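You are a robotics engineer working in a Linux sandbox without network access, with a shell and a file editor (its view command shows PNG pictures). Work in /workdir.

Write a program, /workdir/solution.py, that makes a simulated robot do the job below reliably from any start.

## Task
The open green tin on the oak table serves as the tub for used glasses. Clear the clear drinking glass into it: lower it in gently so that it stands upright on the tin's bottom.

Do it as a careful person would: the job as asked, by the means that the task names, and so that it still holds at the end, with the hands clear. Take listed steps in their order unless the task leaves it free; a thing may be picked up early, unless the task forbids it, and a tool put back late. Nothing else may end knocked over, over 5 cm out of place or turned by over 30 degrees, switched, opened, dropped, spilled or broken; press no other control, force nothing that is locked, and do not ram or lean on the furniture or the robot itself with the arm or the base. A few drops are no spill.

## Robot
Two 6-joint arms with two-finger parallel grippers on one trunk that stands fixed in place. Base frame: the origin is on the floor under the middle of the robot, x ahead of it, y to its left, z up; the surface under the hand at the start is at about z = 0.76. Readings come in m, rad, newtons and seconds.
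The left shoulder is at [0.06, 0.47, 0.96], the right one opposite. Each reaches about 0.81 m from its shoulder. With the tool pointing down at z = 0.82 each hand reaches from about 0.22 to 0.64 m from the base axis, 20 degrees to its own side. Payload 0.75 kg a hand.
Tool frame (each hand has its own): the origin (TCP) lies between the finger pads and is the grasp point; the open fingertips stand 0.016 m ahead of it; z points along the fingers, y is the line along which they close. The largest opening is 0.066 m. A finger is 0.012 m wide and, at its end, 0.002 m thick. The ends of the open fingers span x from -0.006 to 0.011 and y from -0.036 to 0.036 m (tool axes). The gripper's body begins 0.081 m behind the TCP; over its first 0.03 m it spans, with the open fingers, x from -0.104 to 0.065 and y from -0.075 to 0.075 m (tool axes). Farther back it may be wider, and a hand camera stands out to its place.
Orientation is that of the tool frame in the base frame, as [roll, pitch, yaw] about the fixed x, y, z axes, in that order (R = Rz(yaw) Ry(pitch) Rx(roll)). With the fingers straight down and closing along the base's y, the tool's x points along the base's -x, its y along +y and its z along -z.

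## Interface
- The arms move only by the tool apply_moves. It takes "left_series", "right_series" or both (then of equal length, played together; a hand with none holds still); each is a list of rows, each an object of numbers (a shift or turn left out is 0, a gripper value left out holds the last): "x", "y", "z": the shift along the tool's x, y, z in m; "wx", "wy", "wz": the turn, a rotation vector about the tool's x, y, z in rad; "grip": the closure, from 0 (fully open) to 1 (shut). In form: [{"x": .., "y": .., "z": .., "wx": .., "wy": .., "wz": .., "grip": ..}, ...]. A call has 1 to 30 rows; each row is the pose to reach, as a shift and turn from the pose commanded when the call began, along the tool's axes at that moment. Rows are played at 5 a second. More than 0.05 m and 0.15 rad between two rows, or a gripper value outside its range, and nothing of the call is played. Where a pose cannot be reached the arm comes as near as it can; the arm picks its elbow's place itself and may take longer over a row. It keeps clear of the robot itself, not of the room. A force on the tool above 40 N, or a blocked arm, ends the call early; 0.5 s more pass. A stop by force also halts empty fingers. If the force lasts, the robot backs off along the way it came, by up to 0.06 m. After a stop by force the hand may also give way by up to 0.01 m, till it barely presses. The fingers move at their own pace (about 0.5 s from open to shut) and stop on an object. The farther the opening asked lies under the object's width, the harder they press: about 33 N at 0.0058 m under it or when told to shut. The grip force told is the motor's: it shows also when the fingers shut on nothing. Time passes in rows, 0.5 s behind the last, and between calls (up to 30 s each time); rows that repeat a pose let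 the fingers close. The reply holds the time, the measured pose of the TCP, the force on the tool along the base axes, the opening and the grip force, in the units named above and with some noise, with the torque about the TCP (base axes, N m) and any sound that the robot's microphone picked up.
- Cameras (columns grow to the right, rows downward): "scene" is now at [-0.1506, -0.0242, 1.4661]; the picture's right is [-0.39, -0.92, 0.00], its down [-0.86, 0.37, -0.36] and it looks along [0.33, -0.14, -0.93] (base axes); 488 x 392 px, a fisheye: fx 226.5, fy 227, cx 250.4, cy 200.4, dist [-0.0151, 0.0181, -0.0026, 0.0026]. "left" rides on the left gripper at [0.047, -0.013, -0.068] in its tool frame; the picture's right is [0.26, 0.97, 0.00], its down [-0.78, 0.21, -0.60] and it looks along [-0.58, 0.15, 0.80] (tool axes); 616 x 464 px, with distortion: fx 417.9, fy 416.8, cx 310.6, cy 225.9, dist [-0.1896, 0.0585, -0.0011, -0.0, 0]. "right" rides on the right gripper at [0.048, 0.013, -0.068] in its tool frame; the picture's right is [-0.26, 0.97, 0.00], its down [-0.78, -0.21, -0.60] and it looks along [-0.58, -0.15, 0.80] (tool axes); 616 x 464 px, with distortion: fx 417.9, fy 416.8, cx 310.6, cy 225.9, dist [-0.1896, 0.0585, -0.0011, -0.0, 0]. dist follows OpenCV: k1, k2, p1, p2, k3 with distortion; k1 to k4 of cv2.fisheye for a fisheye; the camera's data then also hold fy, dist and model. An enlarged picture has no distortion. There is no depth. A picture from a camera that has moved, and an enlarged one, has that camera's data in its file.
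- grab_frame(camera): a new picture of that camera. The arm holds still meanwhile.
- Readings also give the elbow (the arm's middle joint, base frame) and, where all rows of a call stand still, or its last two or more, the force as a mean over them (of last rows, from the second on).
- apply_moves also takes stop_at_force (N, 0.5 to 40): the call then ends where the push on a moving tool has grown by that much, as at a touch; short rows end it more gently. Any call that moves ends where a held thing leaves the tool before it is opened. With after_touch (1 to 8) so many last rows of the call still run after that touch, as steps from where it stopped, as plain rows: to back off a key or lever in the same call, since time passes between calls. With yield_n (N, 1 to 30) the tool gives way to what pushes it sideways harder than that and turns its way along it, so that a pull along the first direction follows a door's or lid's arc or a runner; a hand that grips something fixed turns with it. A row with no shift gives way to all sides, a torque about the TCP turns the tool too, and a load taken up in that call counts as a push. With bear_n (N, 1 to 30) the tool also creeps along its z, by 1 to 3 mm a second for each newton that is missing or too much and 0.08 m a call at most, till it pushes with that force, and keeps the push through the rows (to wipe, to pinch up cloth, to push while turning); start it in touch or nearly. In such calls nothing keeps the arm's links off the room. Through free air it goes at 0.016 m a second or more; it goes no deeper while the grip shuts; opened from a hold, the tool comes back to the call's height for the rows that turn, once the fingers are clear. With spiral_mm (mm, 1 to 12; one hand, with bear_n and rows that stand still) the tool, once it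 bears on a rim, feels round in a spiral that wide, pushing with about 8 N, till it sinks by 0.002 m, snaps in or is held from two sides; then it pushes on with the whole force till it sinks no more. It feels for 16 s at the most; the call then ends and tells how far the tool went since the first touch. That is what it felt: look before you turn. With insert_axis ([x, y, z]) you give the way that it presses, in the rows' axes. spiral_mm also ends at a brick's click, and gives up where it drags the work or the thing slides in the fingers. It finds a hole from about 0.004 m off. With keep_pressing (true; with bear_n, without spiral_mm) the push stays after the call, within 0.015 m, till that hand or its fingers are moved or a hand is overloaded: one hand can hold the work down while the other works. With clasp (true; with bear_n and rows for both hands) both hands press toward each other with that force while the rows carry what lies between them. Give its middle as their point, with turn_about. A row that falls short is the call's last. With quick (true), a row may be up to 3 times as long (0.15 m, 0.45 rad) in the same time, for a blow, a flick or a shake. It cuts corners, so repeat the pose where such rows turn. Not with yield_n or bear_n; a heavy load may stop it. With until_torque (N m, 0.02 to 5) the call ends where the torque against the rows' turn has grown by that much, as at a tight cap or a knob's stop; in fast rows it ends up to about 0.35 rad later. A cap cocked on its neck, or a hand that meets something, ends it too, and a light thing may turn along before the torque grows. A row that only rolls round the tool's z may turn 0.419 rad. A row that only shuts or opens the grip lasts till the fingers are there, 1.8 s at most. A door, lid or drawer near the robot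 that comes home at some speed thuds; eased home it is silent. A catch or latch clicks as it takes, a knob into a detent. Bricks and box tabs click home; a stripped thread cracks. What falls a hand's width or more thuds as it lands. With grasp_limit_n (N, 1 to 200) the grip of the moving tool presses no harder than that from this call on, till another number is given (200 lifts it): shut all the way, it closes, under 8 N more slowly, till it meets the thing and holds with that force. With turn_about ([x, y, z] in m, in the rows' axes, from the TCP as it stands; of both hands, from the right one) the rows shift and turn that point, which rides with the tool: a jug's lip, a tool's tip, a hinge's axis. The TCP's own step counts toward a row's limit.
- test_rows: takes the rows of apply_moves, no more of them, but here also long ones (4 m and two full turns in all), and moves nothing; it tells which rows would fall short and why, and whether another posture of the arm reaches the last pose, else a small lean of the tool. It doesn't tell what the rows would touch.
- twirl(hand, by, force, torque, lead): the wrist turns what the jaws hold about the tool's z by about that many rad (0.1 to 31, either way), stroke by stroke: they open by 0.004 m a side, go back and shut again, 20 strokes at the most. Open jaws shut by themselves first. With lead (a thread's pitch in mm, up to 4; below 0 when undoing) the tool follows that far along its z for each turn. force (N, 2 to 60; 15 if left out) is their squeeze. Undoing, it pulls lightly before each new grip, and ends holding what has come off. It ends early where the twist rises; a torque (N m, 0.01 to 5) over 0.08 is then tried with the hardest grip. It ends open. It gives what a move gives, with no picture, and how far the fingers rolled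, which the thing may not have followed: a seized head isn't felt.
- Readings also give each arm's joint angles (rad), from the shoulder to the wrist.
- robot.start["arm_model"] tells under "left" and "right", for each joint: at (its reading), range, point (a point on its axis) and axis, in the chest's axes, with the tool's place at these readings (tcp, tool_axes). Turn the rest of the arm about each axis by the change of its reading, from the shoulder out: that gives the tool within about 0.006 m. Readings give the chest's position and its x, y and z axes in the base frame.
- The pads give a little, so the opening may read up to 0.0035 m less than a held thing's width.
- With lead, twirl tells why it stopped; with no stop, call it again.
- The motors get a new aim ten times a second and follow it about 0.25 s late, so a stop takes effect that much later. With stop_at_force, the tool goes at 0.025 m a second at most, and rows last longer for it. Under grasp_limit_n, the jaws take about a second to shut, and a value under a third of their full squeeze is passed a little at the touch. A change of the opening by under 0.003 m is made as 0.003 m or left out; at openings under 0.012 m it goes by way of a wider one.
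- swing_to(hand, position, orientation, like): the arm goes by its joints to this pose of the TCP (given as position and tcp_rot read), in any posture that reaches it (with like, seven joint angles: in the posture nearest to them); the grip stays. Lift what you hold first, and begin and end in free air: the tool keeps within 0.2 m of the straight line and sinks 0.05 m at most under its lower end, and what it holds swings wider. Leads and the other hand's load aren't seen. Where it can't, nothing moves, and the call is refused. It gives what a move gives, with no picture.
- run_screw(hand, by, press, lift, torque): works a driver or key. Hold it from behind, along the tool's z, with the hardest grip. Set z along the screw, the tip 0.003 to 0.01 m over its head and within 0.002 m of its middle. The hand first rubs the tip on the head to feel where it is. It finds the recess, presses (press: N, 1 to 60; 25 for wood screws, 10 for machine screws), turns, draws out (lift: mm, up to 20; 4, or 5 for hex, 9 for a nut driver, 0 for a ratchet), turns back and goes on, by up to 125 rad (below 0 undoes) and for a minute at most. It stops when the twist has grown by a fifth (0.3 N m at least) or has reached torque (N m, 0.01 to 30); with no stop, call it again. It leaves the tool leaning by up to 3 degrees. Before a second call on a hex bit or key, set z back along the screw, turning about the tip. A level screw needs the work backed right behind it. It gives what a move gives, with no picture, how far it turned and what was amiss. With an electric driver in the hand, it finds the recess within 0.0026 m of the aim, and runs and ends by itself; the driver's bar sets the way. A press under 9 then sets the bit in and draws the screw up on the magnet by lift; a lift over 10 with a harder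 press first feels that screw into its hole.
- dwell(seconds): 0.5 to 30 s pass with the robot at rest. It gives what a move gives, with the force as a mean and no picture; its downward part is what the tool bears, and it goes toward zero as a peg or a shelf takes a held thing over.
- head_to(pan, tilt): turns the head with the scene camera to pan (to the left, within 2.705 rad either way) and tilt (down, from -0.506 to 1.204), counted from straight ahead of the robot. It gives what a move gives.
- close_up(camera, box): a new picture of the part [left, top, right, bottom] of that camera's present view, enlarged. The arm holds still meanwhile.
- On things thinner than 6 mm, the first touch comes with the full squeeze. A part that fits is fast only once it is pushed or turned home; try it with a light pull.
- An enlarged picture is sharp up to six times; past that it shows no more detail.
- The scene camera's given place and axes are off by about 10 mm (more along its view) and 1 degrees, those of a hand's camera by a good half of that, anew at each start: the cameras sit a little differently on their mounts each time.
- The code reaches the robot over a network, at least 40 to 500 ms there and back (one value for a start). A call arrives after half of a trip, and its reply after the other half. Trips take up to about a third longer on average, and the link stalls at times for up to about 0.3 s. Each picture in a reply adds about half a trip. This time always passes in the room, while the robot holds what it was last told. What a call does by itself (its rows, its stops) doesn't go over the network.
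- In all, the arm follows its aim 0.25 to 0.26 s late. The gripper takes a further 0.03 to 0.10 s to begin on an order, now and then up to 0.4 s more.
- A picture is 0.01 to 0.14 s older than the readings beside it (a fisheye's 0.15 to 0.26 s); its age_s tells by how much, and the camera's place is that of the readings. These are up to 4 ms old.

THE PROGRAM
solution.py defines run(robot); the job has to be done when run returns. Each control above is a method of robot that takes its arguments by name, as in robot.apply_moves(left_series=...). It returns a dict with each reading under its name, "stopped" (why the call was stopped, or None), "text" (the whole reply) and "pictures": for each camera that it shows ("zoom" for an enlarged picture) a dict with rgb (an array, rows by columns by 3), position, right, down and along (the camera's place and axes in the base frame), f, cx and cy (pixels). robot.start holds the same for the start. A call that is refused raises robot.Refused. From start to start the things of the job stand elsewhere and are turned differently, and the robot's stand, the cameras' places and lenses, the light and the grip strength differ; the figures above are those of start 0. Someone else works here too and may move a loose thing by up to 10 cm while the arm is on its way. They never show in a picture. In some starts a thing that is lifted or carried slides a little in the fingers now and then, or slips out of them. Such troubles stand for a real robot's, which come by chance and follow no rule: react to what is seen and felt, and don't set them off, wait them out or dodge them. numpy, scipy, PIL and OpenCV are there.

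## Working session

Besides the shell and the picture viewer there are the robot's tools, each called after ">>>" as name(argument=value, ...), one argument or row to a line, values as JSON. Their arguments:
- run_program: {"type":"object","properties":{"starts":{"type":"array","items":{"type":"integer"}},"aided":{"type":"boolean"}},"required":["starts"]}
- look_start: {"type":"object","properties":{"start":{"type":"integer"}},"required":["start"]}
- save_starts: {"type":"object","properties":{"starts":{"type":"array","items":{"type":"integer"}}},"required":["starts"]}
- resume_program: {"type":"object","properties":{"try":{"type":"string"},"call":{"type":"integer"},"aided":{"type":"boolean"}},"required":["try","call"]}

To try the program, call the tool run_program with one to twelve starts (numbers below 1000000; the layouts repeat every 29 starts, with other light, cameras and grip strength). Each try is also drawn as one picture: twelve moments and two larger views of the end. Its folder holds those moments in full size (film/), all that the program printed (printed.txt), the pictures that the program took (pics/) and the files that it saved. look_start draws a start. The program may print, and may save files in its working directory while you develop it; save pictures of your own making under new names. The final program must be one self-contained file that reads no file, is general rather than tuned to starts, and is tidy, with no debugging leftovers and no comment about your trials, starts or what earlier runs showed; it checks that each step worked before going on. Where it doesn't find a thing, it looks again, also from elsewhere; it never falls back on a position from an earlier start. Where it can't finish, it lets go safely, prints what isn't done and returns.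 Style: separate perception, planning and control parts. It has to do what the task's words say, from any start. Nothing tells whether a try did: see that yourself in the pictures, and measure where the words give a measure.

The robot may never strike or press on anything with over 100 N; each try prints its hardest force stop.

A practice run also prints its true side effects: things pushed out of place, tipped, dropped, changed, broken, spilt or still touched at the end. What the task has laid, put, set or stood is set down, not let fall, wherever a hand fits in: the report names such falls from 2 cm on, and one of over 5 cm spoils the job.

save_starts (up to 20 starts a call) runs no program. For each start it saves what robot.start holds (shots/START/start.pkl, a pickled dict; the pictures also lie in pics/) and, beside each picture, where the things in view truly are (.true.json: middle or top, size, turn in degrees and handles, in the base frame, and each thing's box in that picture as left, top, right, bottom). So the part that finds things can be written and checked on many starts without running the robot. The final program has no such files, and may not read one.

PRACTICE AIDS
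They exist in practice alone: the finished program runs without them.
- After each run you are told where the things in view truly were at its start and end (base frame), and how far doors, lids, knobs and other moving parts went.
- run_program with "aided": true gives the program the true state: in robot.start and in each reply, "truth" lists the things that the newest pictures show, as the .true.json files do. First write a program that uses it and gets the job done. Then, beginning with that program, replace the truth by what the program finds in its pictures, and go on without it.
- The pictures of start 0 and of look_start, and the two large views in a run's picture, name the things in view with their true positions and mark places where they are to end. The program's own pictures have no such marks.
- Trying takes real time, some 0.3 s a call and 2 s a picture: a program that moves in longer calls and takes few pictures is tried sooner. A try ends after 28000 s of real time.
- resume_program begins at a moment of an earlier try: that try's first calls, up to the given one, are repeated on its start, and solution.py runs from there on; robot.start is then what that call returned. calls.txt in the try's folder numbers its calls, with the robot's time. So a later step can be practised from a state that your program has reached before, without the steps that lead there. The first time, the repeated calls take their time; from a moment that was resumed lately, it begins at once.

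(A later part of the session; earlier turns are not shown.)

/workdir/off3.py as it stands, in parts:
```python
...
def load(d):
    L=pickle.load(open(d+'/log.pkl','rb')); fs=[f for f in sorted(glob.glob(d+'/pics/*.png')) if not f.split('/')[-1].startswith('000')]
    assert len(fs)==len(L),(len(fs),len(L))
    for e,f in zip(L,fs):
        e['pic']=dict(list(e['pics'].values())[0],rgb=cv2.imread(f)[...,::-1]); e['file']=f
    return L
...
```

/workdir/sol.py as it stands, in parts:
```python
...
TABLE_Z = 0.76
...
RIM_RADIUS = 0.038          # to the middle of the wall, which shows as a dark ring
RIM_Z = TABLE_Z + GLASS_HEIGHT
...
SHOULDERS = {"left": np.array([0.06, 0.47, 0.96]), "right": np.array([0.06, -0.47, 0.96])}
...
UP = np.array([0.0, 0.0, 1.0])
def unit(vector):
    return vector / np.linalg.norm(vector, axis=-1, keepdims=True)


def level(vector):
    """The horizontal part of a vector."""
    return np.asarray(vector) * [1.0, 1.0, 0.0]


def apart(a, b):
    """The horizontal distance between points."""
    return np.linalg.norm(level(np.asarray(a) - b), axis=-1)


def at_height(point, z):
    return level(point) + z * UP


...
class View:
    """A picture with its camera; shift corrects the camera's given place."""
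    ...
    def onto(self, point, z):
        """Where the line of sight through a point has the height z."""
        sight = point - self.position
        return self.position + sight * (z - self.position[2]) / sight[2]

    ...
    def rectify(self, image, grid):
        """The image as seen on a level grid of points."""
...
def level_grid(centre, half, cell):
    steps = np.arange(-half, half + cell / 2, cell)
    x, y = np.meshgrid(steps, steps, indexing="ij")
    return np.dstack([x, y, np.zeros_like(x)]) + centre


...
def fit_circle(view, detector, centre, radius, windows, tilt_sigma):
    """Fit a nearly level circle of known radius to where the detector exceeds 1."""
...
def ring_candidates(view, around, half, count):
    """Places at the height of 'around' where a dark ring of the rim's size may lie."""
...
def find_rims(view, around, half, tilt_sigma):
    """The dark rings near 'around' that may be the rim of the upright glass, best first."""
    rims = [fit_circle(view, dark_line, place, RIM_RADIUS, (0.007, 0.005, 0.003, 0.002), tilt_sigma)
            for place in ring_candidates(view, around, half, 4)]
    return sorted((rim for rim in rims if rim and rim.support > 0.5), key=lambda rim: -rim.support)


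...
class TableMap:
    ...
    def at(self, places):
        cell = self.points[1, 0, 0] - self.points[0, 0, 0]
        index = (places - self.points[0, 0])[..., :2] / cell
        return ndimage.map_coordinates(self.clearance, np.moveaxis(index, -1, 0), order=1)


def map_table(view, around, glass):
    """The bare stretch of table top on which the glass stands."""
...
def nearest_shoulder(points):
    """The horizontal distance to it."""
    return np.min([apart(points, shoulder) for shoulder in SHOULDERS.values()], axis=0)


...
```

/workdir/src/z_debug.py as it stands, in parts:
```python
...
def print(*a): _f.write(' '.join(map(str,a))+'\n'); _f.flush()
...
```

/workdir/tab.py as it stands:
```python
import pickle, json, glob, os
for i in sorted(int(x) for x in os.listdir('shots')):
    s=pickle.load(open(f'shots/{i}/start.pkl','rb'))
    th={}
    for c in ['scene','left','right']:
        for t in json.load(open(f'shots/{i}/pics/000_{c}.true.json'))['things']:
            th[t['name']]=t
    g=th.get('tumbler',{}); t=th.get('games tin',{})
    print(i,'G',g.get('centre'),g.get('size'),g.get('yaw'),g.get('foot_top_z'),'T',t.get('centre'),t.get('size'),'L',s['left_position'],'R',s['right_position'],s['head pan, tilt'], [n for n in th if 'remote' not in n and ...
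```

View /workdir/runs/013_start43/film.png

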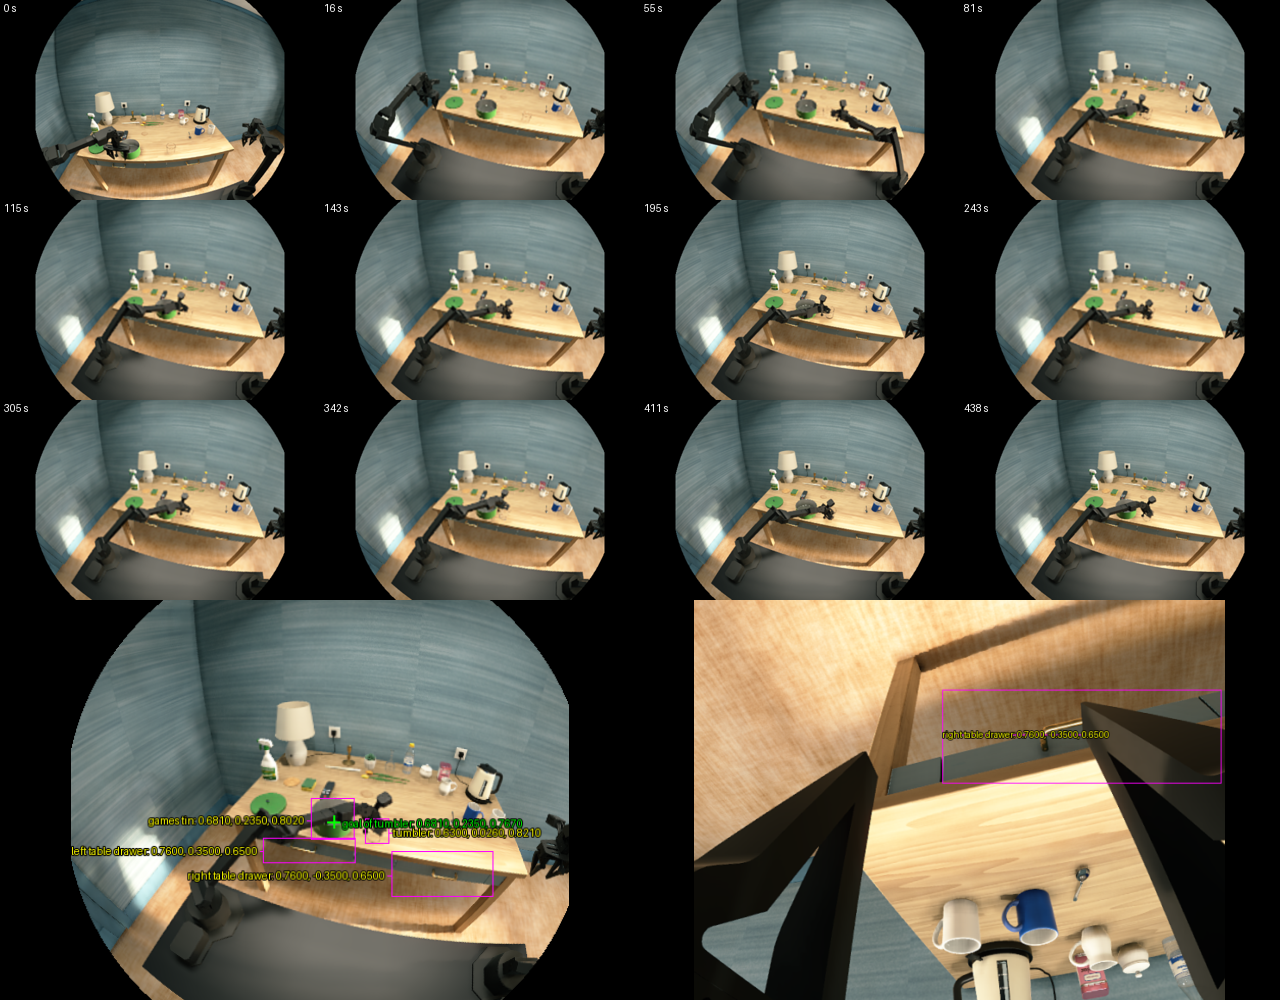

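```bash
cd /workdir && cat off3.py; python3 - <<'E'
import json
for s in (2,14,15,4,5,9):
    t=json.load(open(f'/workdir/shots/{s}/pics/000_scene.true.json')) if False else None
import glob
print(glob.glob('/workdir/shots/2/*'),glob.glob('/workdir/shots/2/pics/*'))
E
python3 tab.py | head -40
```

```text
# offline table map + plan on the 'plan' close-ups of runs:  off3.py run_dir:index ...
import sys,glob,pickle,json,cv2,numpy as np
from sol import *
def load(d):
    L=pickle.load(open(d+'/log.pkl','rb')); fs=[f for f in sorted(glob.glob(d+'/pics/*.png')) if not f.split('/')[-1].startswith('000')]
    assert len(fs)==len(L),(len(fs),len(L))
    for e,f in zip(L,fs):
        e['pic']=dict(list(e['pics'].values())[0],rgb=cv2.imread(f)[...,::-1]); e['file']=f
    return L
if __name__=='__main__':
  ims=[]
  for a in sys.argv[1:]:
    d,k=a.split(':'); L=load(glob.glob('runs/'+d)[0]); P=[e for e in L if e['tag']=='plan' and e['name']=='close_up']; e=P[min(int(k),len(P)-1)]
    out=[l for l in open(glob.glob('runs/'+d)[0]+'/out.txt').read().split('\n') if l.startswith('survey')][min(int(k),len(P)-1)]
    import re; n=[np.array(x.split(),float)/1000 for x in re.findall(r'(?:glass|tin) \[([^\]]*)\]',out)]; g,t=n
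    v=View(e['pic'],e['shift']); mid=at_height((g+t)/2,TABLE_Z); m=map_table(v,mid,g); leg=plan_leg(g,t,m,Counter())
    print(a,leg.hold.hand,round(np.degrees(leg.hold.lean)),leg.hold.side,leg.spot,leg.feasible)
    im=np.dstack([np.nan_to_num(v.rectify(v.rgb[...,c],m.points)) for c in (2,1,0)]).astype(np.uint8); im=cv2.resize(im,None,fx=2,fy=2)
    c=cv2.resize(m.clearance,None,fx=2,fy=2)
    for lv,col in ((0.026,(255,0,0)),(0.048,(0,0,255))):
        cs,_=cv2.findContours((c>lv).astype(np.uint8),cv2.RETR_LIST,cv2.CHAIN_APPROX_NONE); cv2.drawContours(im,cs,-1,col,1)
    for p,col in ((g,(0,255,255)),(leg.spot,(255,0,255))):
        if p is not None: i=(p-m.points[0,0])/0.002; cv2.circle(im,(int(i[1]),int(i[0])),17,col,1)
    ims.append(np.ascontiguousarray(im[::-1,::-1]))
  while len(ims)%4: ims.append(ims[0]*0)
  cv2.imwrite('view/a.png',np.vstack([np.hstack(ims[k:k+4]) for k in range(0,len(ims),4)]))
['/workdir/shots/2/start.pkl', '/workdir/shots/2/pics'] ['/workdir/shots/2/pics/000_scene.png', '/workdir/shots/2/pics/000_left.json', '/workdir/shots/2/pics/000_left.png', '/workdir/shots/2/pics/000_scene.json', '/workdir/shots/2/pics/000_scene.true.json', '/workdir/shots/2/pics/000_right.true.json', '/workdir/shots/2/pics/000_right.png', '/workdir/shots/2/pics/000_left.true.json', '/workdir/shots/2/pics/000_right.json']
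0 G [0.324, -0.087, 0.806] [0.08, 0.078, 0.092] 30.0 [0.76, 0.852] T [0.419, 0.112, 0.802] [0.196, 0.196, 0.085] L [0.368, 0.1989, 1.0308] R [0.3403, -0.0963, 1.0296] [-0.405, 1.201] ['left table drawer', 'sponge', 'lid']
1 G [0.369, -0.14, 0.806] [0.08, 0.078, 0.092] 65.0 [0.76, 0.852] T [0.365, 0.073, 0.802] [0.196, 0.196, 0.085] L [0.3326, 0.1206, 1.0304] R [0.316, -0.1597, 1.1117] [0.309, 1.201] []
2 G [0.705, -0.156, 0.806] [0.08, 0.078, 0.092] 67.0 [0.76, 0.852] T [0.683, 0.189, 0.802] [0.196, 0.196, 0.085] L [0.354, 0.224, 1.0771] R [0.3504, -0.688, 1.0201] [-0.328, 0.794] []
3 G [0.343, -0.101, 0.806] [0.08, 0.078, 0.092] 2.0 [0.76, 0.852] T [0.408, 0.141, 0.802] [0.196, 0.196, 0.085] L [0.3384, 0.2453, 1.0763] R [0.2765, -0.0881, 1.0847] [0.108, 1.201] []
4 G [0.503, -0.138, 0.806] [0.08, 0.078, 0.092] 89.0 [0.76, 0.852] T [0.44, 0.14, 0.802] [0.196, 0.196, 0.085] L [0.3235, 0.1448, 1.0313] R [0.2843, -0.0579, 1.0883] [0.4, 0.991] []
5 G [0.441, -0.165, 0.806] [0.08, 0.078, 0.092] 11.0 [0.76, 0.852] T [0.459, 0.137, 0.802] [0.196, 0.196, 0.085] L [0.3009, 0.1873, 1.1074] R [0.2655, -0.1153, 1.0944] [-0.133, 0.71] []
6 G [0.53, -0.152, 0.806] [0.08, 0.078, 0.092] -177.0 [0.76, 0.852] T [0.355, 0.044, 0.802] [0.196, 0.196, 0.085] L [0.2791, 0.0805, 1.0968] R [0.3243, -0.1419, 1.0305] [0.431, 0.979] []
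7 G [0.412, -0.205, 0.806] [0.08, 0.078, 0.092] 41.0 [0.76, 0.852] T [0.379, 0.091, 0.802] [0.196, 0.196, 0.085] L [0.3268, 0.137, 1.0311] R [0.2679, -0.112, 1.0652] [0.251, 1.145] ['lid', 'sponge', 'coaster']
8 G [0.49, -0.137, 0.806] [0.08, 0.078, 0.092] -10.0 [0.76, 0.852] T [0.416, 0.081, 0.802] [0.196, 0.196, 0.085] L [0.32, 0.1526, 1.0308] R [0.3175, -0.1565, 1.0313] [0.262, 1.19] ['right table drawer', 'teaspoon']
9 G [0.439, -0.094, 0.806] [0.08, 0.078, 0.092] 50.0 [0.76, 0.852] T [0.459, 0.149, 0.802] [0.196, 0.196, 0.085] L [0.4, 0.2613, 1.0308] R [0.2777, -0.0845, 1.0912] [-0.007, 0.476] ['sponge']
10 G [0.299, -0.15, 0.806] [0.08, 0.078, 0.092] 57.0 [0.76, 0.852] T [0.425, 0.091, 0.802] [0.196, 0.196, 0.085] L [0.3326, 0.1216, 1.0305] R [0.2682, -0.1108, 1.0645] [-0.41, 1.201] []
11 G [0.447, -0.094, 0.806] [0.08, 0.078, 0.092] -1.0 [0.76, 0.852] T [0.338, 0.098, 0.802] [0.196, 0.196, 0.085] L [0.3076, 0.1752, 1.1011] R [0.3329, -0.1205, 1.031] [0.614, 1.073] ['teaspoon', 'mug']
12 G [0.275, -0.166, 0.806] [0.08, 0.078, 0.092] -100.0 [0.76, 0.852] T [0.38, 0.084, 0.802] [0.196, 0.196, 0.085] L [0.3126, 0.1674, 1.0935] R [0.3118, -0.1678, 1.0536] [0.26, 1.121] ['teaspoon']
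13 G [0.425, -0.175, 0.806] [0.08, 0.078, 0.092] 115.0 [0.76, 0.852] T [0.449, 0.076, 0.802] [0.196, 0.196, 0.085] L [0.3218, 0.1494, 1.0315] R [0.2672, -0.1133, 1.0811] [0.464, 0.817] []
14 G [0.656, -0.142, 0.806] [0.08, 0.078, 0.092] 3.0 [0.76, 0.852] T [0.681, 0.235, 0.802] [0.196, 0.196, 0.085] L [0.352, 0.2266, 1.0609] R [0.3644, -0.6724, 1.0795] [0.271, 0.571] []
15 G [0.675, -0.151, 0.806] [0.08, 0.078, 0.092] 40.0 [0.76, 0.852] T [0.681, 0.223, 0.802] [0.196, 0.196, 0.085] L [0.3488, 0.2312, 1.0867] R [0.3585, -0.6764, 1.0241] [0.346, 0.775] []
16 G [0.455, -0.692, 0.806] [0.08, 0.078, 0.092] -149.0 [0.76, 0.852] T [0.621, -0.446, 0.802] [0.196, 0.196, 0.085] L [0.2898, -0.0131, 1.0282] R [0.4097, -0.4358, 1.0834] [-0.555, 0.878] []
17 G [0.509, -0.225, 0.806] [0.08, 0.078, 0.092] 13.0 [0.76, 0.852] T [0.318, 0.058, 0.802] [0.196, 0.196, 0.085] L [0.3332, 0.1216, 1.0308] R [0.3687, -0.1968, 1.0309] [-0.269, 0.817] []
18 G [0.423, -0.165, 0.806] [0.08, 0.078, 0.092] 103.0 [0.76, 0.852] T [0.371, 0.129, 0.802] [0.196, 0.196, 0.085] L [0.3657, 0.2027, 1.031] R [0.2698, -0.107, 1.089] [0.264, 0.738] ['lid', 'sponge', 'coaster']
19 G [0.386, -0.124, 0.806] [0.08, 0.078, 0.092] -7.0 [0.76, 0.852] T [0.469, 0.146, 0.802] [0.196, 0.196, 0.085] L [0.3124, 0.1661, 1.0909] R [0.3303, -0.1272, 1.0302] [0.34, 0.541] ['teaspoon']
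20 G [0.38, -0.151, 0.806] [0.08, 0.078, 0.092] 99.0 [0.76, 0.852] T [0.419, 0.091, 0.802] [0.196, 0.196, 0.085] L [0.3692, 0.1965, 1.0314] R [0.3313, -0.1247, 1.0307] [-0.267, 0.78] ['left table drawer']
21 G [0.422, -0.108, 0.806] [0.08, 0.078, 0.092] -170.0 [0.76, 0.852] T [0.374, 0.066, 0.802] [0.196, 0.196, 0.085] L [0.3325, 0.1227, 1.0305] R [0.2662, -0.1145, 1.0975] [-0.307, 1.201] []
22 G [0.42, -0.075, 0.806] [0.08, 0.078, 0.092] -172.0 [0.76, 0.852] T [0.361, 0.146, 0.802] [0.196, 0.196, 0.085] L [0.3036, 0.1822, 1.0935] R [0.2798, -0.075, 1.094] [-0.253, 1.147] []
23 G [0.308, -0.175, 0.806] [0.08, 0.078, 0.092] 49.0 [0.76, 0.852] T [0.361, 0.072, 0.802] [0.196, 0.196, 0.085] L [0.3386, 0.1046, 1.0299] R [0.3142, -0.1632, 1.107] [0.063, 1.042] ['sponge']
24 G [0.641, 0.344, 0.806] [0.08, 0.078, 0.092] 49.0 [0.76, 0.852] T [0.542, 0.641, 0.802] [0.196, 0.196, 0.085] L [0.344, 0.41, 1.075] R [0.396, -0.4694, 1.0368] [0.396, 0.796] []
25 G [0.293, -0.212, 0.806] [0.08, 0.078, 0.092] 144.0 [0.76, 0.852] T [0.399, 0.012, 0.802] [0.196, 0.196, 0.085] L [0.3461, 0.0756, 1.0291] R [0.3145, -0.1641, 1.0892] [-0.009, 1.201] []
26 G [0.391, -0.656, 0.806] [0.08, 0.078, 0.092] -100.0 [0.76, 0.852] T [0.612, -0.405, 0.802] [0.196, 0.196, 0.085] L [0.3965, 0.4703, 1.0753] R [0.347, -0.4032, 1.0802] [-0.995, 0.784] []
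27 G [0.344, -0.122, 0.806] [0.08, 0.078, 0.092] 151.0 [0.76, 0.852] T [0.401, 0.115, 0.802] [0.196, 0.196, 0.085] L [0.2633, 0.1228, 1.0864] R [0.2665, -0.1141, 1.0989] [0.515, 1.148] ['teaspoon']
28 G [0.327, -0.083, 0.806] [0.08, 0.078, 0.092] -131.0 [0.76, 0.852] T [0.328, 0.12, 0.802] [0.196, 0.196, 0.085] L [0.3416, 0.2411, 1.0699] R [0.3439, -0.0849, 1.0305] [-0.429, 1.061] ['sponge', 'lid']
29 G [0.324, -0.087, 0.806] [0.08, 0.078, 0.092] 30.0 [0.76, 0.852] T [0.419, 0.112, 0.802] [0.196, 0.196, 0.085] L [0.3724, 0.2463, 1.0663] R [0.3372, -0.1077, 1.0298] [0.188, 0.826] ['lid', 'left table drawer', 'sponge']
30 G [0.369, -0.14, 0.806] [0.08, 0.078, 0.092] 65.0 [0.76, 0.852] T [0.365, 0.073, 0.802] [0.196, 0.196, 0.085] L [0.3208, 0.1484, 1.0312] R [0.338, -0.1049, 1.0302] [-0.342, 1.201] ['teaspoon']
31 G [0.705, -0.156, 0.806] [0.08, 0.078, 0.092] 67.0 [0.76, 0.852] T [0.683, 0.189, 0.802] [0.196, 0.196, 0.085] L [0.2985, 0.1919, 1.1315] R [0.351, -0.6878, 1.0202] [-0.054, 0.607] []
32 G [0.343, -0.101, 0.806] [0.08, 0.078, 0.092] 2.0 [0.76, 0.852] T [0.408, 0.141, 0.802] [0.196, 0.196, 0.085] L [0.3652, 0.2033, 1.0317] R [0.2752, -0.0919, 1.0694] [-0.035, 0.862] []
33 G [0.503, -0.138, 0.806] [0.08, 0.078, 0.092] 89.0 [0.76, 0.852] T [0.44, 0.14, 0.802] [0.196, 0.196, 0.085] L [0.3229, 0.1455, 1.031] R [0.3424, -0.0904, 1.0306] [0.033, 0.782] ['teaspoon']
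34 G [0.441, -0.165, 0.806] [0.08, 0.078, 0.092] 11.0 [0.76, 0.852] T [0.459, 0.137, 0.802] [0.196, 0.196, 0.085] L [0.2653, 0.1178, 1.075] R [0.2738, -0.0936, 1.081] [0.298, 0.833] []
35 G [0.53, -0.152, 0.806] [0.08, 0.078, 0.092] -177.0 [0.76, 0.852] T [0.355, 0.044, 0.802] [0.196, 0.196, 0.085] L [0.2723, 0.0998, 1.0665] R [0.3128, -0.7308, 1.0186] [-0.428, 1.201] ['mug']
36 G [0.412, -0.205, 0.806] [0.08, 0.078, 0.092] 41.0 [0.76, 0.852] T [0.379, 0.091, 0.802] [0.196, 0.196, 0.085] L [0.3296, 0.13, 1.031] R [0.2723, -0.1011, 1.0972] [-0.269, 0.642] ['lid', 'sponge', 'coaster']
37 G [0.49, -0.137, 0.806] [0.08, 0.078, 0.092] -10.0 [0.76, 0.852] T [0.416, 0.081, 0.802] [0.196, 0.196, 0.085] L [0.2607, 0.1279, 1.1042] R [0.2739, -0.0957, 1.083] [-0.278, 0.604] []
38 G [0.439, -0.094, 0.806] [0.08, 0.078, 0.092] 50.0 [0.76, 0.852] T [0.459, 0.149, 0.802] [0.196, 0.196, 0.085] L [0.3671, 0.2001, 1.0306] R [0.3458, -0.0752, 1.0292] [-0.082, 0.525] ['teaspoon']
39 G [0.299, -0.15, 0.806] [0.08, 0.078, 0.092] 57.0 [0.76, 0.852] T [0.425, 0.091, 0.802] [0.196, 0.196, 0.085] L [0.3323, 0.1235, 1.0304] R [0.3316, -0.1239, 1.0301] [0.283, 0.955] ['teaspoon']
```

```bash
cd /workdir && cat > edge.py <<'E'
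import sys,glob,re
from off3 import *
ims=[]
for d in sys.argv[1:]:
    d=glob.glob('runs/'+d)[0]; L=load(d); P=[e for e in L if e['tag']=='plan' and e['name']=='close_up']; e=P[1]
    out=[l for l in open(d+'/out.txt').read().split('\n') if l.startswith('survey')][1]
    n=[np.array(x.split(),float)/1000 for x in re.findall(r'(?:glass|tin|err) \[([^\]]*)\]',out)]; g,ge,t,te=n
    v=View(e['pic'],e['shift']); mid=at_height((g+t)/2,TABLE_Z); m=map_table(v,mid,g)
    grid=level_grid(np.array([0.65,0.03,TABLE_Z])+level(ge),0.2,0.001)
    im=np.dstack([np.nan_to_num(v.rectify(v.rgb[...,c],grid)) for c in (2,1,0)]).astype(np.uint8).copy()
    c=m.at(grid)
    for lv,col in ((0.026,(255,0,0)),(0.048,(0,0,255))):
        cs,_=cv2.findContours((c>lv).astype(np.uint8),cv2.RETR_LIST,cv2.CHAIN_APPROX_NONE); cv2.drawContours(im,cs,-1,col,1)
    im=np.ascontiguousarray(im[::-1,::-1])
    for x in (0.55,0.6,0.65,0.7):
        r=int(400-(x-0.45)*1000); cv2.line(im,(0,r),(30,r),(255,255,255),1); cv2.putText(im,str(x),(32,r+4),0,0.4,(255,255,255))
    ims.append(im)
while len(ims)%3: ims.append(ims[0]*0)
cv2.imwrite('view/a.png',np.vstack([np.hstack(ims[k:k+3]) for k in range(0,len(ims),3)]))
E
python3 edge.py 013_start2 013_start14 013_start15 013_start31 013_start43 013_start44
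```

```text
(no output)
```

View /workdir/view/a.png

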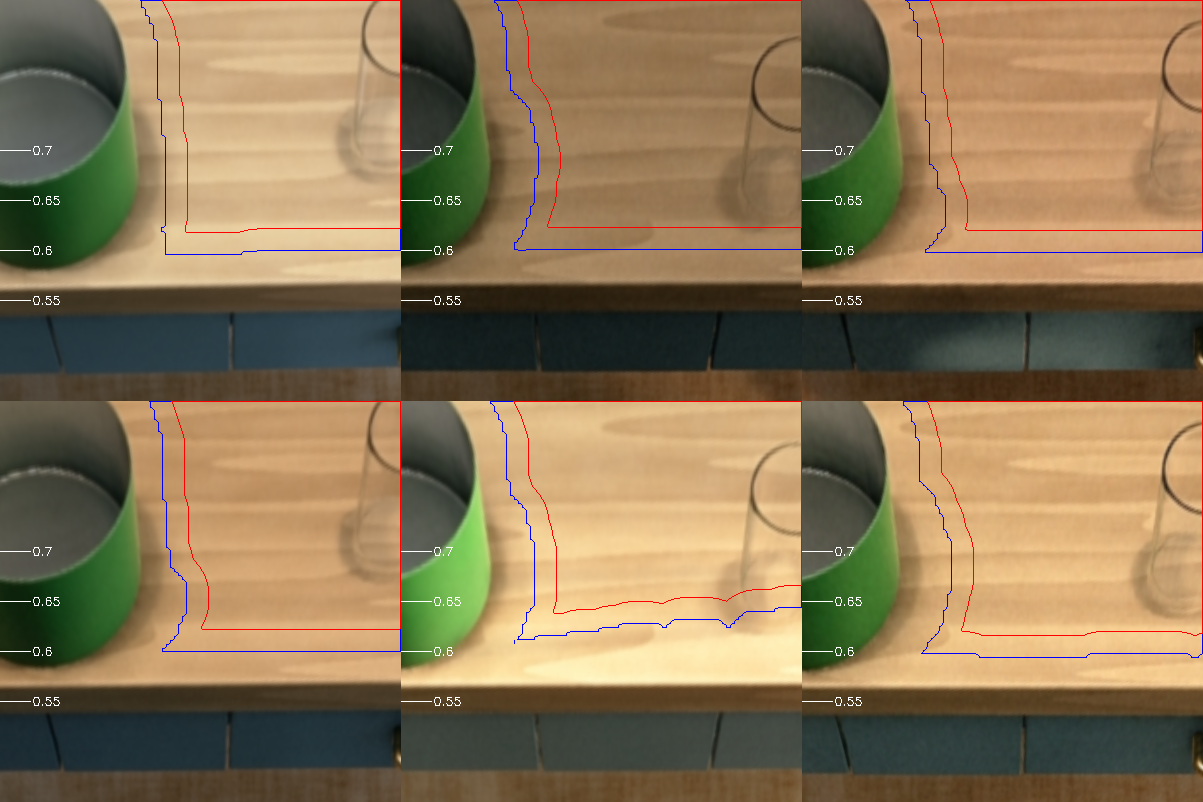

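```bash
cd /workdir && python3 - <<'E'
from off3 import *
d=glob.glob('runs/013_start44')[0]; L=load(d)
idx=[i for i,e in enumerate(L) if e['tag']=='set_opening' or e['tag']=='lower_to_touch']
k=idx[-1]
print([(i,e['name'],e['tag']) for i,e in enumerate(L)][k-2:k+8])
ims=[cv2.resize(L[i]['pic']['rgb'][...,::-1],(488,488)) for i in (k+1,k+2,k+3)]
cv2.imwrite('view/a.png',np.hstack(ims))
e=L[k+2]; v=View(e['pic'],e['shift'])
print(e['truth'].get('tumbler'))
for c in ring_candidates(v,np.array([0.68,0.22,RIM_Z]),0.22,4):
    r=fit_circle(v, dark_line, c, RIM_RADIUS, (0.007, 0.005, 0.003, 0.002), 0.015); print(c,r)
E
grep -h -A1 "no longer where" runs/01[0-3]*/out.txt | grep truth | cut -c1-80 | head -30; grep -l "no longer where" runs/01[0-3]*/out.txt
```

```text
[(434, 'grab_frame', 'lower_to_touch'), (435, 'grab_frame', 'lower_to_touch'), (436, 'grab_frame', 'set_opening'), (437, 'close_up', 'tin_near'), (438, 'close_up', 'tin_near'), (439, 'close_up', 'tin_near'), (440, 'close_up', 'tin_near'), (441, 'close_up', 'tin_near'), (442, 'close_up', 'tin_near'), (443, 'close_up', 'tin_near')]
{'name': 'tumbler', 'centre': [0.649, 0.246, 0.81], 'size': [0.08, 0.078, 0.092], 'yaw': 63.0, 'tilt': 0, 'foot_top_z': [0.764, 0.856]}
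[0.59048308 0.24257443 0.90830964] Circle(centre=array([0.61535321, 0.25000053, 0.88689747]), normal=array([-0.00406022,  0.00964572,  0.99994524]), support=np.float64(0.9222222222222223))
[1.03822421 0.22837328 0.72210051] Circle(centre=array([1.10613824, 0.23857209, 0.675887  ]), normal=array([0.00502835, 0.00435266, 0.99997788]), support=np.float64(0.7888888888888889))
[0.53346231 0.23075423 0.72210051] Circle(centre=array([0.53485104, 0.23459859, 0.71819473]), normal=array([-9.83387123e-04,  2.28766937e-03,  9.99996900e-01]), support=np.float64(0.18888888888888888))
[0.57213446 0.17468452 0.90830964] Circle(centre=array([0.544591  , 0.16777601, 0.9274985 ]), normal=array([-0.00284837, -0.00503046,  0.99998329]), support=np.float64(0.2))
  truth {'name': 'tumbler', 'centre': [0.602, -0.114, 0.806], 'size': [0.08, 0.0
  truth {'name': 'tumbler', 'centre': [0.409, -0.183, 0.806], 'size': [0.08, 0.0
  truth {'name': 'tumbler', 'centre': [0.324, -0.224, 0.806], 'size': [0.08, 0.0
  truth {'name': 'tumbler', 'centre': [0.373, -0.089, 0.806], 'size': [0.08, 0.0
  truth {'name': 'tumbler', 'centre': [0.489, -0.109, 0.806], 'size': [0.08, 0.0
  truth {'name': 'tumbler', 'centre': [0.66, -0.24, 0.806], 'size': [0.08, 0.078
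  truth {'name': 'tumbler', 'centre': [0.66, -0.073, 0.806], 'size': [0.08, 0.07
  truth {'name': 'tumbler', 'centre': [0.71, -0.127, 0.806], 'size': [0.08, 0.07
  truth {'name': 'tumbler', 'centre': [0.667, -0.044, 0.806], 'size': [0.08, 0.0
  truth {'name': 'tumbler', 'centre': [0.681, -0.088, 0.806], 'size': [0.08, 0.0
  truth {'name': 'tumbler', 'centre': [0.7, -0.213, 0.806], 'size': [0.08, 0.078
runs/010_start35/out.txt
runs/010_start38/out.txt
runs/010_start39/out.txt
runs/010_start40/out.txt
runs/010_start42/out.txt
runs/012_start14/out.txt
runs/012_start15/out.txt
runs/013_start14/out.txt
runs/013_start15/out.txt
runs/013_start2/out.txt
runs/013_start44/out.txt
```

View /workdir/view/a.png

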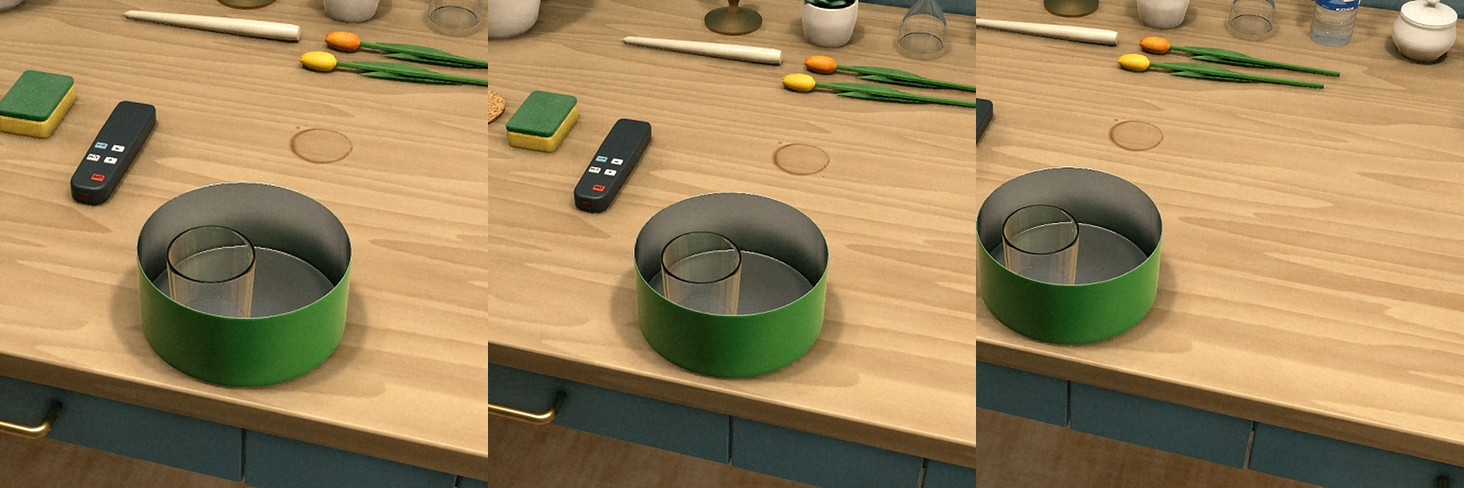

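```bash
cd /workdir && cat > rings.py <<'E'
from off3 import *
from multiprocessing import Pool
def one(d):
    try: L=load(d)
    except Exception as ex: return []
    out=[]; n=0; seen=set()
    for e in L:
        if e['name']!='close_up' or e['tag'] not in('tin_near','survey','plan','set_opening','let_go'): continue
        v=View(e['pic'],e['shift']); around=v.onto(v.position+v.axes[2],RIM_Z)
        g=e['truth'].get('tumbler'); key=(tuple(np.round(around/0.08)),None if g is None else tuple(g['centre']))
        if key in seen: continue
        seen.add(key); n+=1
        if n>14: break
        for r in find_rims(v,around,0.22,0.015):
            p=v.onto(r.centre,RIM_Z); true=g is not None and apart(v.onto(r.centre,g['centre'][2]+.046),np.array(g['centre']))<0.05
            if true and g['centre'][2]>0.815: continue
            out.append((d[5:],true,true and g['centre'][2]>0.808,round(r.centre[2]-RIM_Z,3),round(r.support,2),np.round(p[:2],2).tolist(),round(float(nearest_shoulder(p)),2)))
    return out
if __name__=='__main__':
    R=sum(Pool(8).map(one,sorted(sum([glob.glob(f'runs/{r}_*') for r in sys.argv[1:]],[]))),[])
    for name,sel in (('table',lambda r:r[1] and not r[2]),('tin',lambda r:r[2])):
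        z=np.array([r[3:5] for r in R if sel(r)]); print(name,len(z),np.percentile(z[:,0],[0,5,50,95,100]),np.percentile(z[:,1],[0,5,50]))
    for r in R:
        if not r[1] and r[3]>-0.12: print(r)
E
nproc; time python3 rings.py 008 009 010 012 013
```

```text
2
table 47 [-0.011   0.0063  0.018   0.0318  0.036 ] [0.51  0.525 0.72 ]
tin 18 [0.014   0.014   0.0225  0.02905 0.035  ] [0.84   0.8655 0.96  ]
('009_start26', np.False_, np.False_, np.float64(0.088), np.float64(0.52), [0.88, -0.37], 0.83)
('009_start26', np.False_, np.False_, np.float64(0.102), np.float64(0.52), [0.88, -0.37], 0.83)
('009_start26', np.False_, np.False_, np.float64(0.101), np.float64(0.52), [0.88, -0.37], 0.83)
('009_start26', np.False_, np.False_, np.float64(-0.073), np.float64(0.51), [0.65, -0.43], 0.6)
('009_start26', np.False_, np.False_, np.float64(0.103), np.float64(0.53), [0.88, -0.37], 0.83)
('010_start36', np.False_, np.False_, np.float64(0.112), np.float64(0.52), [0.54, 0.29], 0.52)
('010_start36', np.False_, np.False_, np.float64(0.101), np.float64(0.6), [0.54, 0.29], 0.51)
('010_start36', np.False_, np.False_, np.float64(0.099), np.float64(0.58), [0.54, 0.29], 0.51)
('010_start36', np.False_, np.False_, np.float64(0.101), np.float64(0.61), [0.54, 0.29], 0.51)
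('010_start38', np.False_, np.False_, np.float64(0.008), np.float64(0.51), [0.5, 0.14], 0.54)
('010_start45', np.False_, np.False_, np.float64(0.089), np.float64(0.56), [0.86, -0.4], 0.81)
('010_start45', np.False_, np.False_, np.float64(0.098), np.float64(0.53), [0.88, -0.37], 0.83)
('010_start45', np.False_, np.False_, np.float64(0.099), np.float64(0.57), [0.88, -0.37], 0.83)
('010_start45', np.False_, np.False_, np.float64(0.103), np.float64(0.57), [0.88, -0.37], 0.83)
('010_start45', np.False_, np.False_, np.float64(-0.083), np.float64(0.54), [0.66, -0.45], 0.6)
('010_start45', np.False_, np.False_, np.float64(0.101), np.float64(0.54), [0.88, -0.37], 0.83)
('012_start15', np.False_, np.False_, np.float64(-0.011), np.float64(0.54), [0.7, 0.26], 0.67)
('012_start32', np.False_, np.False_, np.float64(-0.046), np.float64(0.54), [0.45, 0.14], 0.51)
('012_start35', np.False_, np.False_, np.float64(-0.047), np.float64(0.73), [0.57, -0.17], 0.59)
('012_start35', np.False_, np.False_, np.float64(-0.058), np.float64(0.6), [0.38, 0.04], 0.53)
('012_start41', np.False_, np.False_, np.float64(-0.027), np.float64(0.51), [0.42, 0.06], 0.54)
('013_start15', np.False_, np.False_, np.float64(-0.079), np.float64(0.52), [0.73, 0.25], 0.71)
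('013_start44', np.False_, np.False_, np.float64(-0.035), np.float64(0.57), [0.71, 0.26], 0.68)
real	0m46.358s
user	1m21.424s
sys	0m2.990s
```

```bash
cd /workdir && sed -i "s/round(float(nearest_shoulder(p)),2)))/round(float(nearest_shoulder(p)),2),e['tag'],e['file'][-14:],round(float(apart(p,around)),2)))/; s/if not r\[1\] and r\[3\]>-0.12: print(r)/if r[1] and r[4]<0.72: print(*r)/" rings.py && python3 rings.py 008 009 010 012 013
```

```text
table 47 [-0.011   0.0063  0.018   0.0318  0.036 ] [0.51  0.525 0.72 ]
tin 18 [0.014   0.014   0.0225  0.02905 0.035  ] [0.84   0.8655 0.96  ]
008_start0 True False 0.021 0.7 [0.31, -0.09] 0.46 tin_near s/008_zoom.png 0.24
008_start0 True False 0.025 0.7 [0.32, -0.1] 0.45 tin_near s/016_zoom.png 0.24
008_start4 True False 0.025 0.69 [0.35, -0.06] 0.5 tin_near s/054_zoom.png 0.24
009_start14 True False 0.029 0.63 [0.63, 0.03] 0.72 tin_near s/062_zoom.png 0.25
009_start15 True False 0.027 0.63 [0.66, 0.03] 0.74 tin_near s/060_zoom.png 0.26
009_start15 True False 0.034 0.61 [0.67, 0.02] 0.76 tin_near s/097_zoom.png 0.26
009_start15 True False 0.036 0.51 [0.67, 0.02] 0.76 tin_near s/144_zoom.png 0.27
010_start30 True False -0.011 0.6 [0.35, -0.13] 0.45 tin_near s/008_zoom.png 0.23
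010_start37 True False 0.019 0.58 [0.49, -0.14] 0.55 tin_near s/008_zoom.png 0.25
010_start40 True False 0.001 0.61 [0.42, -0.09] 0.53 tin_near s/008_zoom.png 0.26
010_start41 True False 0.013 0.51 [0.25, -0.17] 0.36 tin_near s/046_zoom.png 0.28
012_start15 True False 0.025 0.59 [0.62, 0.02] 0.72 tin_near s/064_zoom.png 0.27
012_start15 True False 0.023 0.69 [0.63, 0.03] 0.72 tin_near s/128_zoom.png 0.25
013_start15 True False 0.027 0.59 [0.63, 0.02] 0.73 tin_near s/068_zoom.png 0.27
013_start15 True False 0.028 0.68 [0.63, 0.04] 0.71 tin_near s/129_zoom.png 0.26
013_start2 True False 0.023 0.7 [0.67, 0.01] 0.77 tin_near s/256_zoom.png 0.23
013_start2 True False 0.025 0.59 [0.67, -0.01] 0.77 tin_near s/309_zoom.png 0.25
013_start31 True False 0.015 0.61 [0.65, 0.0] 0.76 tin_near s/174_zoom.png 0.23
013_start31 True False 0.013 0.51 [0.65, -0.01] 0.75 tin_near s/227_zoom.png 0.25
013_start43 True False 0.024 0.67 [0.67, 0.04] 0.75 tin_near s/061_zoom.png 0.24
013_start43 True False 0.026 0.59 [0.67, 0.03] 0.75 tin_near s/121_zoom.png 0.25
013_start43 True False 0.018 0.56 [0.68, 0.03] 0.76 tin_near s/164_zoom.png 0.26
013_start44 True False 0.033 0.7 [0.64, 0.03] 0.72 tin_near s/537_zoom.png 0.25
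```

```bash
cd /workdir && cat > relay.py <<'E'
import sys,glob,re,numpy as np
from sol import SHOULDERS,unit,level,UP
V=lambda s:np.array(s.split(),float)
for d in sorted(sum([glob.glob(f'runs/{r}_*') for r in sys.argv[1:]],[])):
    spot=None
    for l in open(d+'/out.txt'):
        if l.startswith('survey'):
            m=re.findall(r'\[([^\]]*)\]',l); err=V(m[1]) if len(m)>3 else np.zeros(3); tin=V(m[2])-V(m[3]) if len(m)>3 else None
        if l.startswith('plan'):
            w=l.split(); hand=w[1]; side=w[3]; m=re.search(r'\[(.*)\]',l); spot=V(m[1])-err if m else tin; kind='table' if m else 'tin'; over=None
        if l.startswith('  hold lean'): lean=l.split()[-1]
        if l.startswith('Setback'): spot=None
        if l.startswith(' touch') and 'glass' in l: over=re.search(r'str (\S+) \| glass \[(.*?)\] tilt (\d+)',l)
        if l.startswith(' released') and spot is not None and over and 'glass' in l:
            g=V(re.search(r'glass \[(.*?)\]',l)[1]); a=unit(level(spot/1000-SHOULDERS[hand])); o=int(side)*np.cross(UP,a); t=V(over[2])
            print(d[5:],kind,hand,lean,side,'str',over[1],'tilt',over[3],'touch err along %.0f out %.0f'%((t-spot)@a,(t-spot)@o),'| final along %.0f out %.0f'%((g-spot)@a,(g-spot)@o), g[:2])
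E
python3 relay.py 010 012 013
```

```text
Traceback (most recent call last):
  File "/workdir/relay.py", line 16, in <module>
    print(d[5:],kind,hand,lean,side,'str',over[1],'tilt',over[3],'touch err along %.0f out %.0f'%((t-spot)@a,(t-spot)@o),'| final along %.0f out %.0f'%((g-spot)@a,(g-spot)@o), g[:2])
                          ^^^^
NameError: name 'lean' is not defined. Did you mean: 'len'?
```

```bash
cd /workdir && sed -i "s/side=w\[3\];/side=w[3]; lean=w[2];/" relay.py && python3 relay.py 010 012 013
```

```text
010_start30 tin right 17.5 1 str 0.556 tilt 4 touch err along 10 out -7 | final along 11 out -9 [378.  78.]
010_start34 table right 0.0 1 str 0.512 tilt 4 touch err along -9 out -3 | final along -9 out -5 [368. -65.]
010_start34 tin left 12.5 -1 str 0.493 tilt 8 touch err along 6 out 2 | final along 4 out 3 [460. 132.]
010_start36 tin right 25.0 1 str 0.561 tilt 10 touch err along 13 out -11 | final along 2 out -12 [391.  87.]
010_start37 tin right 25.0 1 str 0.563 tilt 2 touch err along 2 out -11 | final along -1 out -13 [426.  73.]
010_start38 table right 0.0 1 str 0.401 tilt 3 touch err along -3 out 6 | final along -4 out 4 [ 283. -143.]
010_start38 tin left 22.5 -1 str 0.454 tilt 4 touch err along 4 out -2 | final along 2 out -3 [463. 150.]
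010_start39 tin right 30.0 1 str 0.563 tilt 6 touch err along 2 out 0 | final along 3 out -1 [427.  93.]
010_start40 tin left 12.5 -1 str 0.422 tilt 9 touch err along -17 out -23 | final along -21 out -24 [345. 129.]
010_start42 tin right 30.0 1 str 0.572 tilt 3 touch err along 9 out -1 | final along 6 out -3 [455.  79.]
010_start45 tin right 0.0 1 str 0.537 tilt 1 touch err along 2 out 2 | final along 2 out 1 [ 623. -444.]
012_start15 table right 47.5 -1 str 0.578 tilt 4 touch err along 3 out -0 | final along 3 out -1 [623.  10.]
012_start15 table right 50.0 -1 str 0.578 tilt 9 touch err along 9 out 1 | final along 14 out -1 [632.  23.]
012_start15 tin left 47.5 1 str 0.534 tilt 5 touch err along -27 out 5 | final along -27 out 10 [659. 242.]
012_start32 tin left 20.0 1 str 0.404 tilt 7 touch err along 4 out 1 | final along 1 out -1 [408. 140.]
012_start35 tin right 10.0 -1 str 0.544 tilt 5 touch err along 6 out -2 | final along 7 out -4 [355.  52.]
012_start41 tin right 22.5 -1 str 0.534 tilt 8 touch err along -2 out 5 | final along -3 out 10 [387.  76.]
013_start15 table right 40.0 -1 str 0.583 tilt 10 touch err along 8 out -1 | final along 10 out 2 [631.  12.]
013_start15 table right 52.5 -1 str 0.581 tilt 3 touch err along 2 out -2 | final along 4 out -3 [626.  26.]
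013_start15 tin left 42.5 1 str 0.513 tilt 9 touch err along -21 out -3 | final along -17 out 6 [668. 235.]
013_start2 table right 47.5 1 str 0.584 tilt 12 touch err along 10 out -5 | final along 15 out 2 [636.  35.]
013_start31 table right 45.0 -1 str 0.585 tilt 6 touch err along 7 out 7 | final along 10 out 7 [639.   1.]
013_start31 table right 50.0 1 str 0.584 tilt 5 touch err along 5 out -7 | final along 7 out -4 [631.  25.]
013_start43 table right 57.5 -1 str 0.585 tilt 16 touch err along 11 out -6 | final along 26 out -3 [669.  36.]
013_start44 table right 40.0 -1 str 0.585 tilt 12 touch err along 12 out 1 | final along 23 out -1 [635.  27.]
013_start44 tin left 45.0 1 str 0.503 tilt 7 touch err along -31 out -3 | final along -38 out 10 [649. 246.]
```

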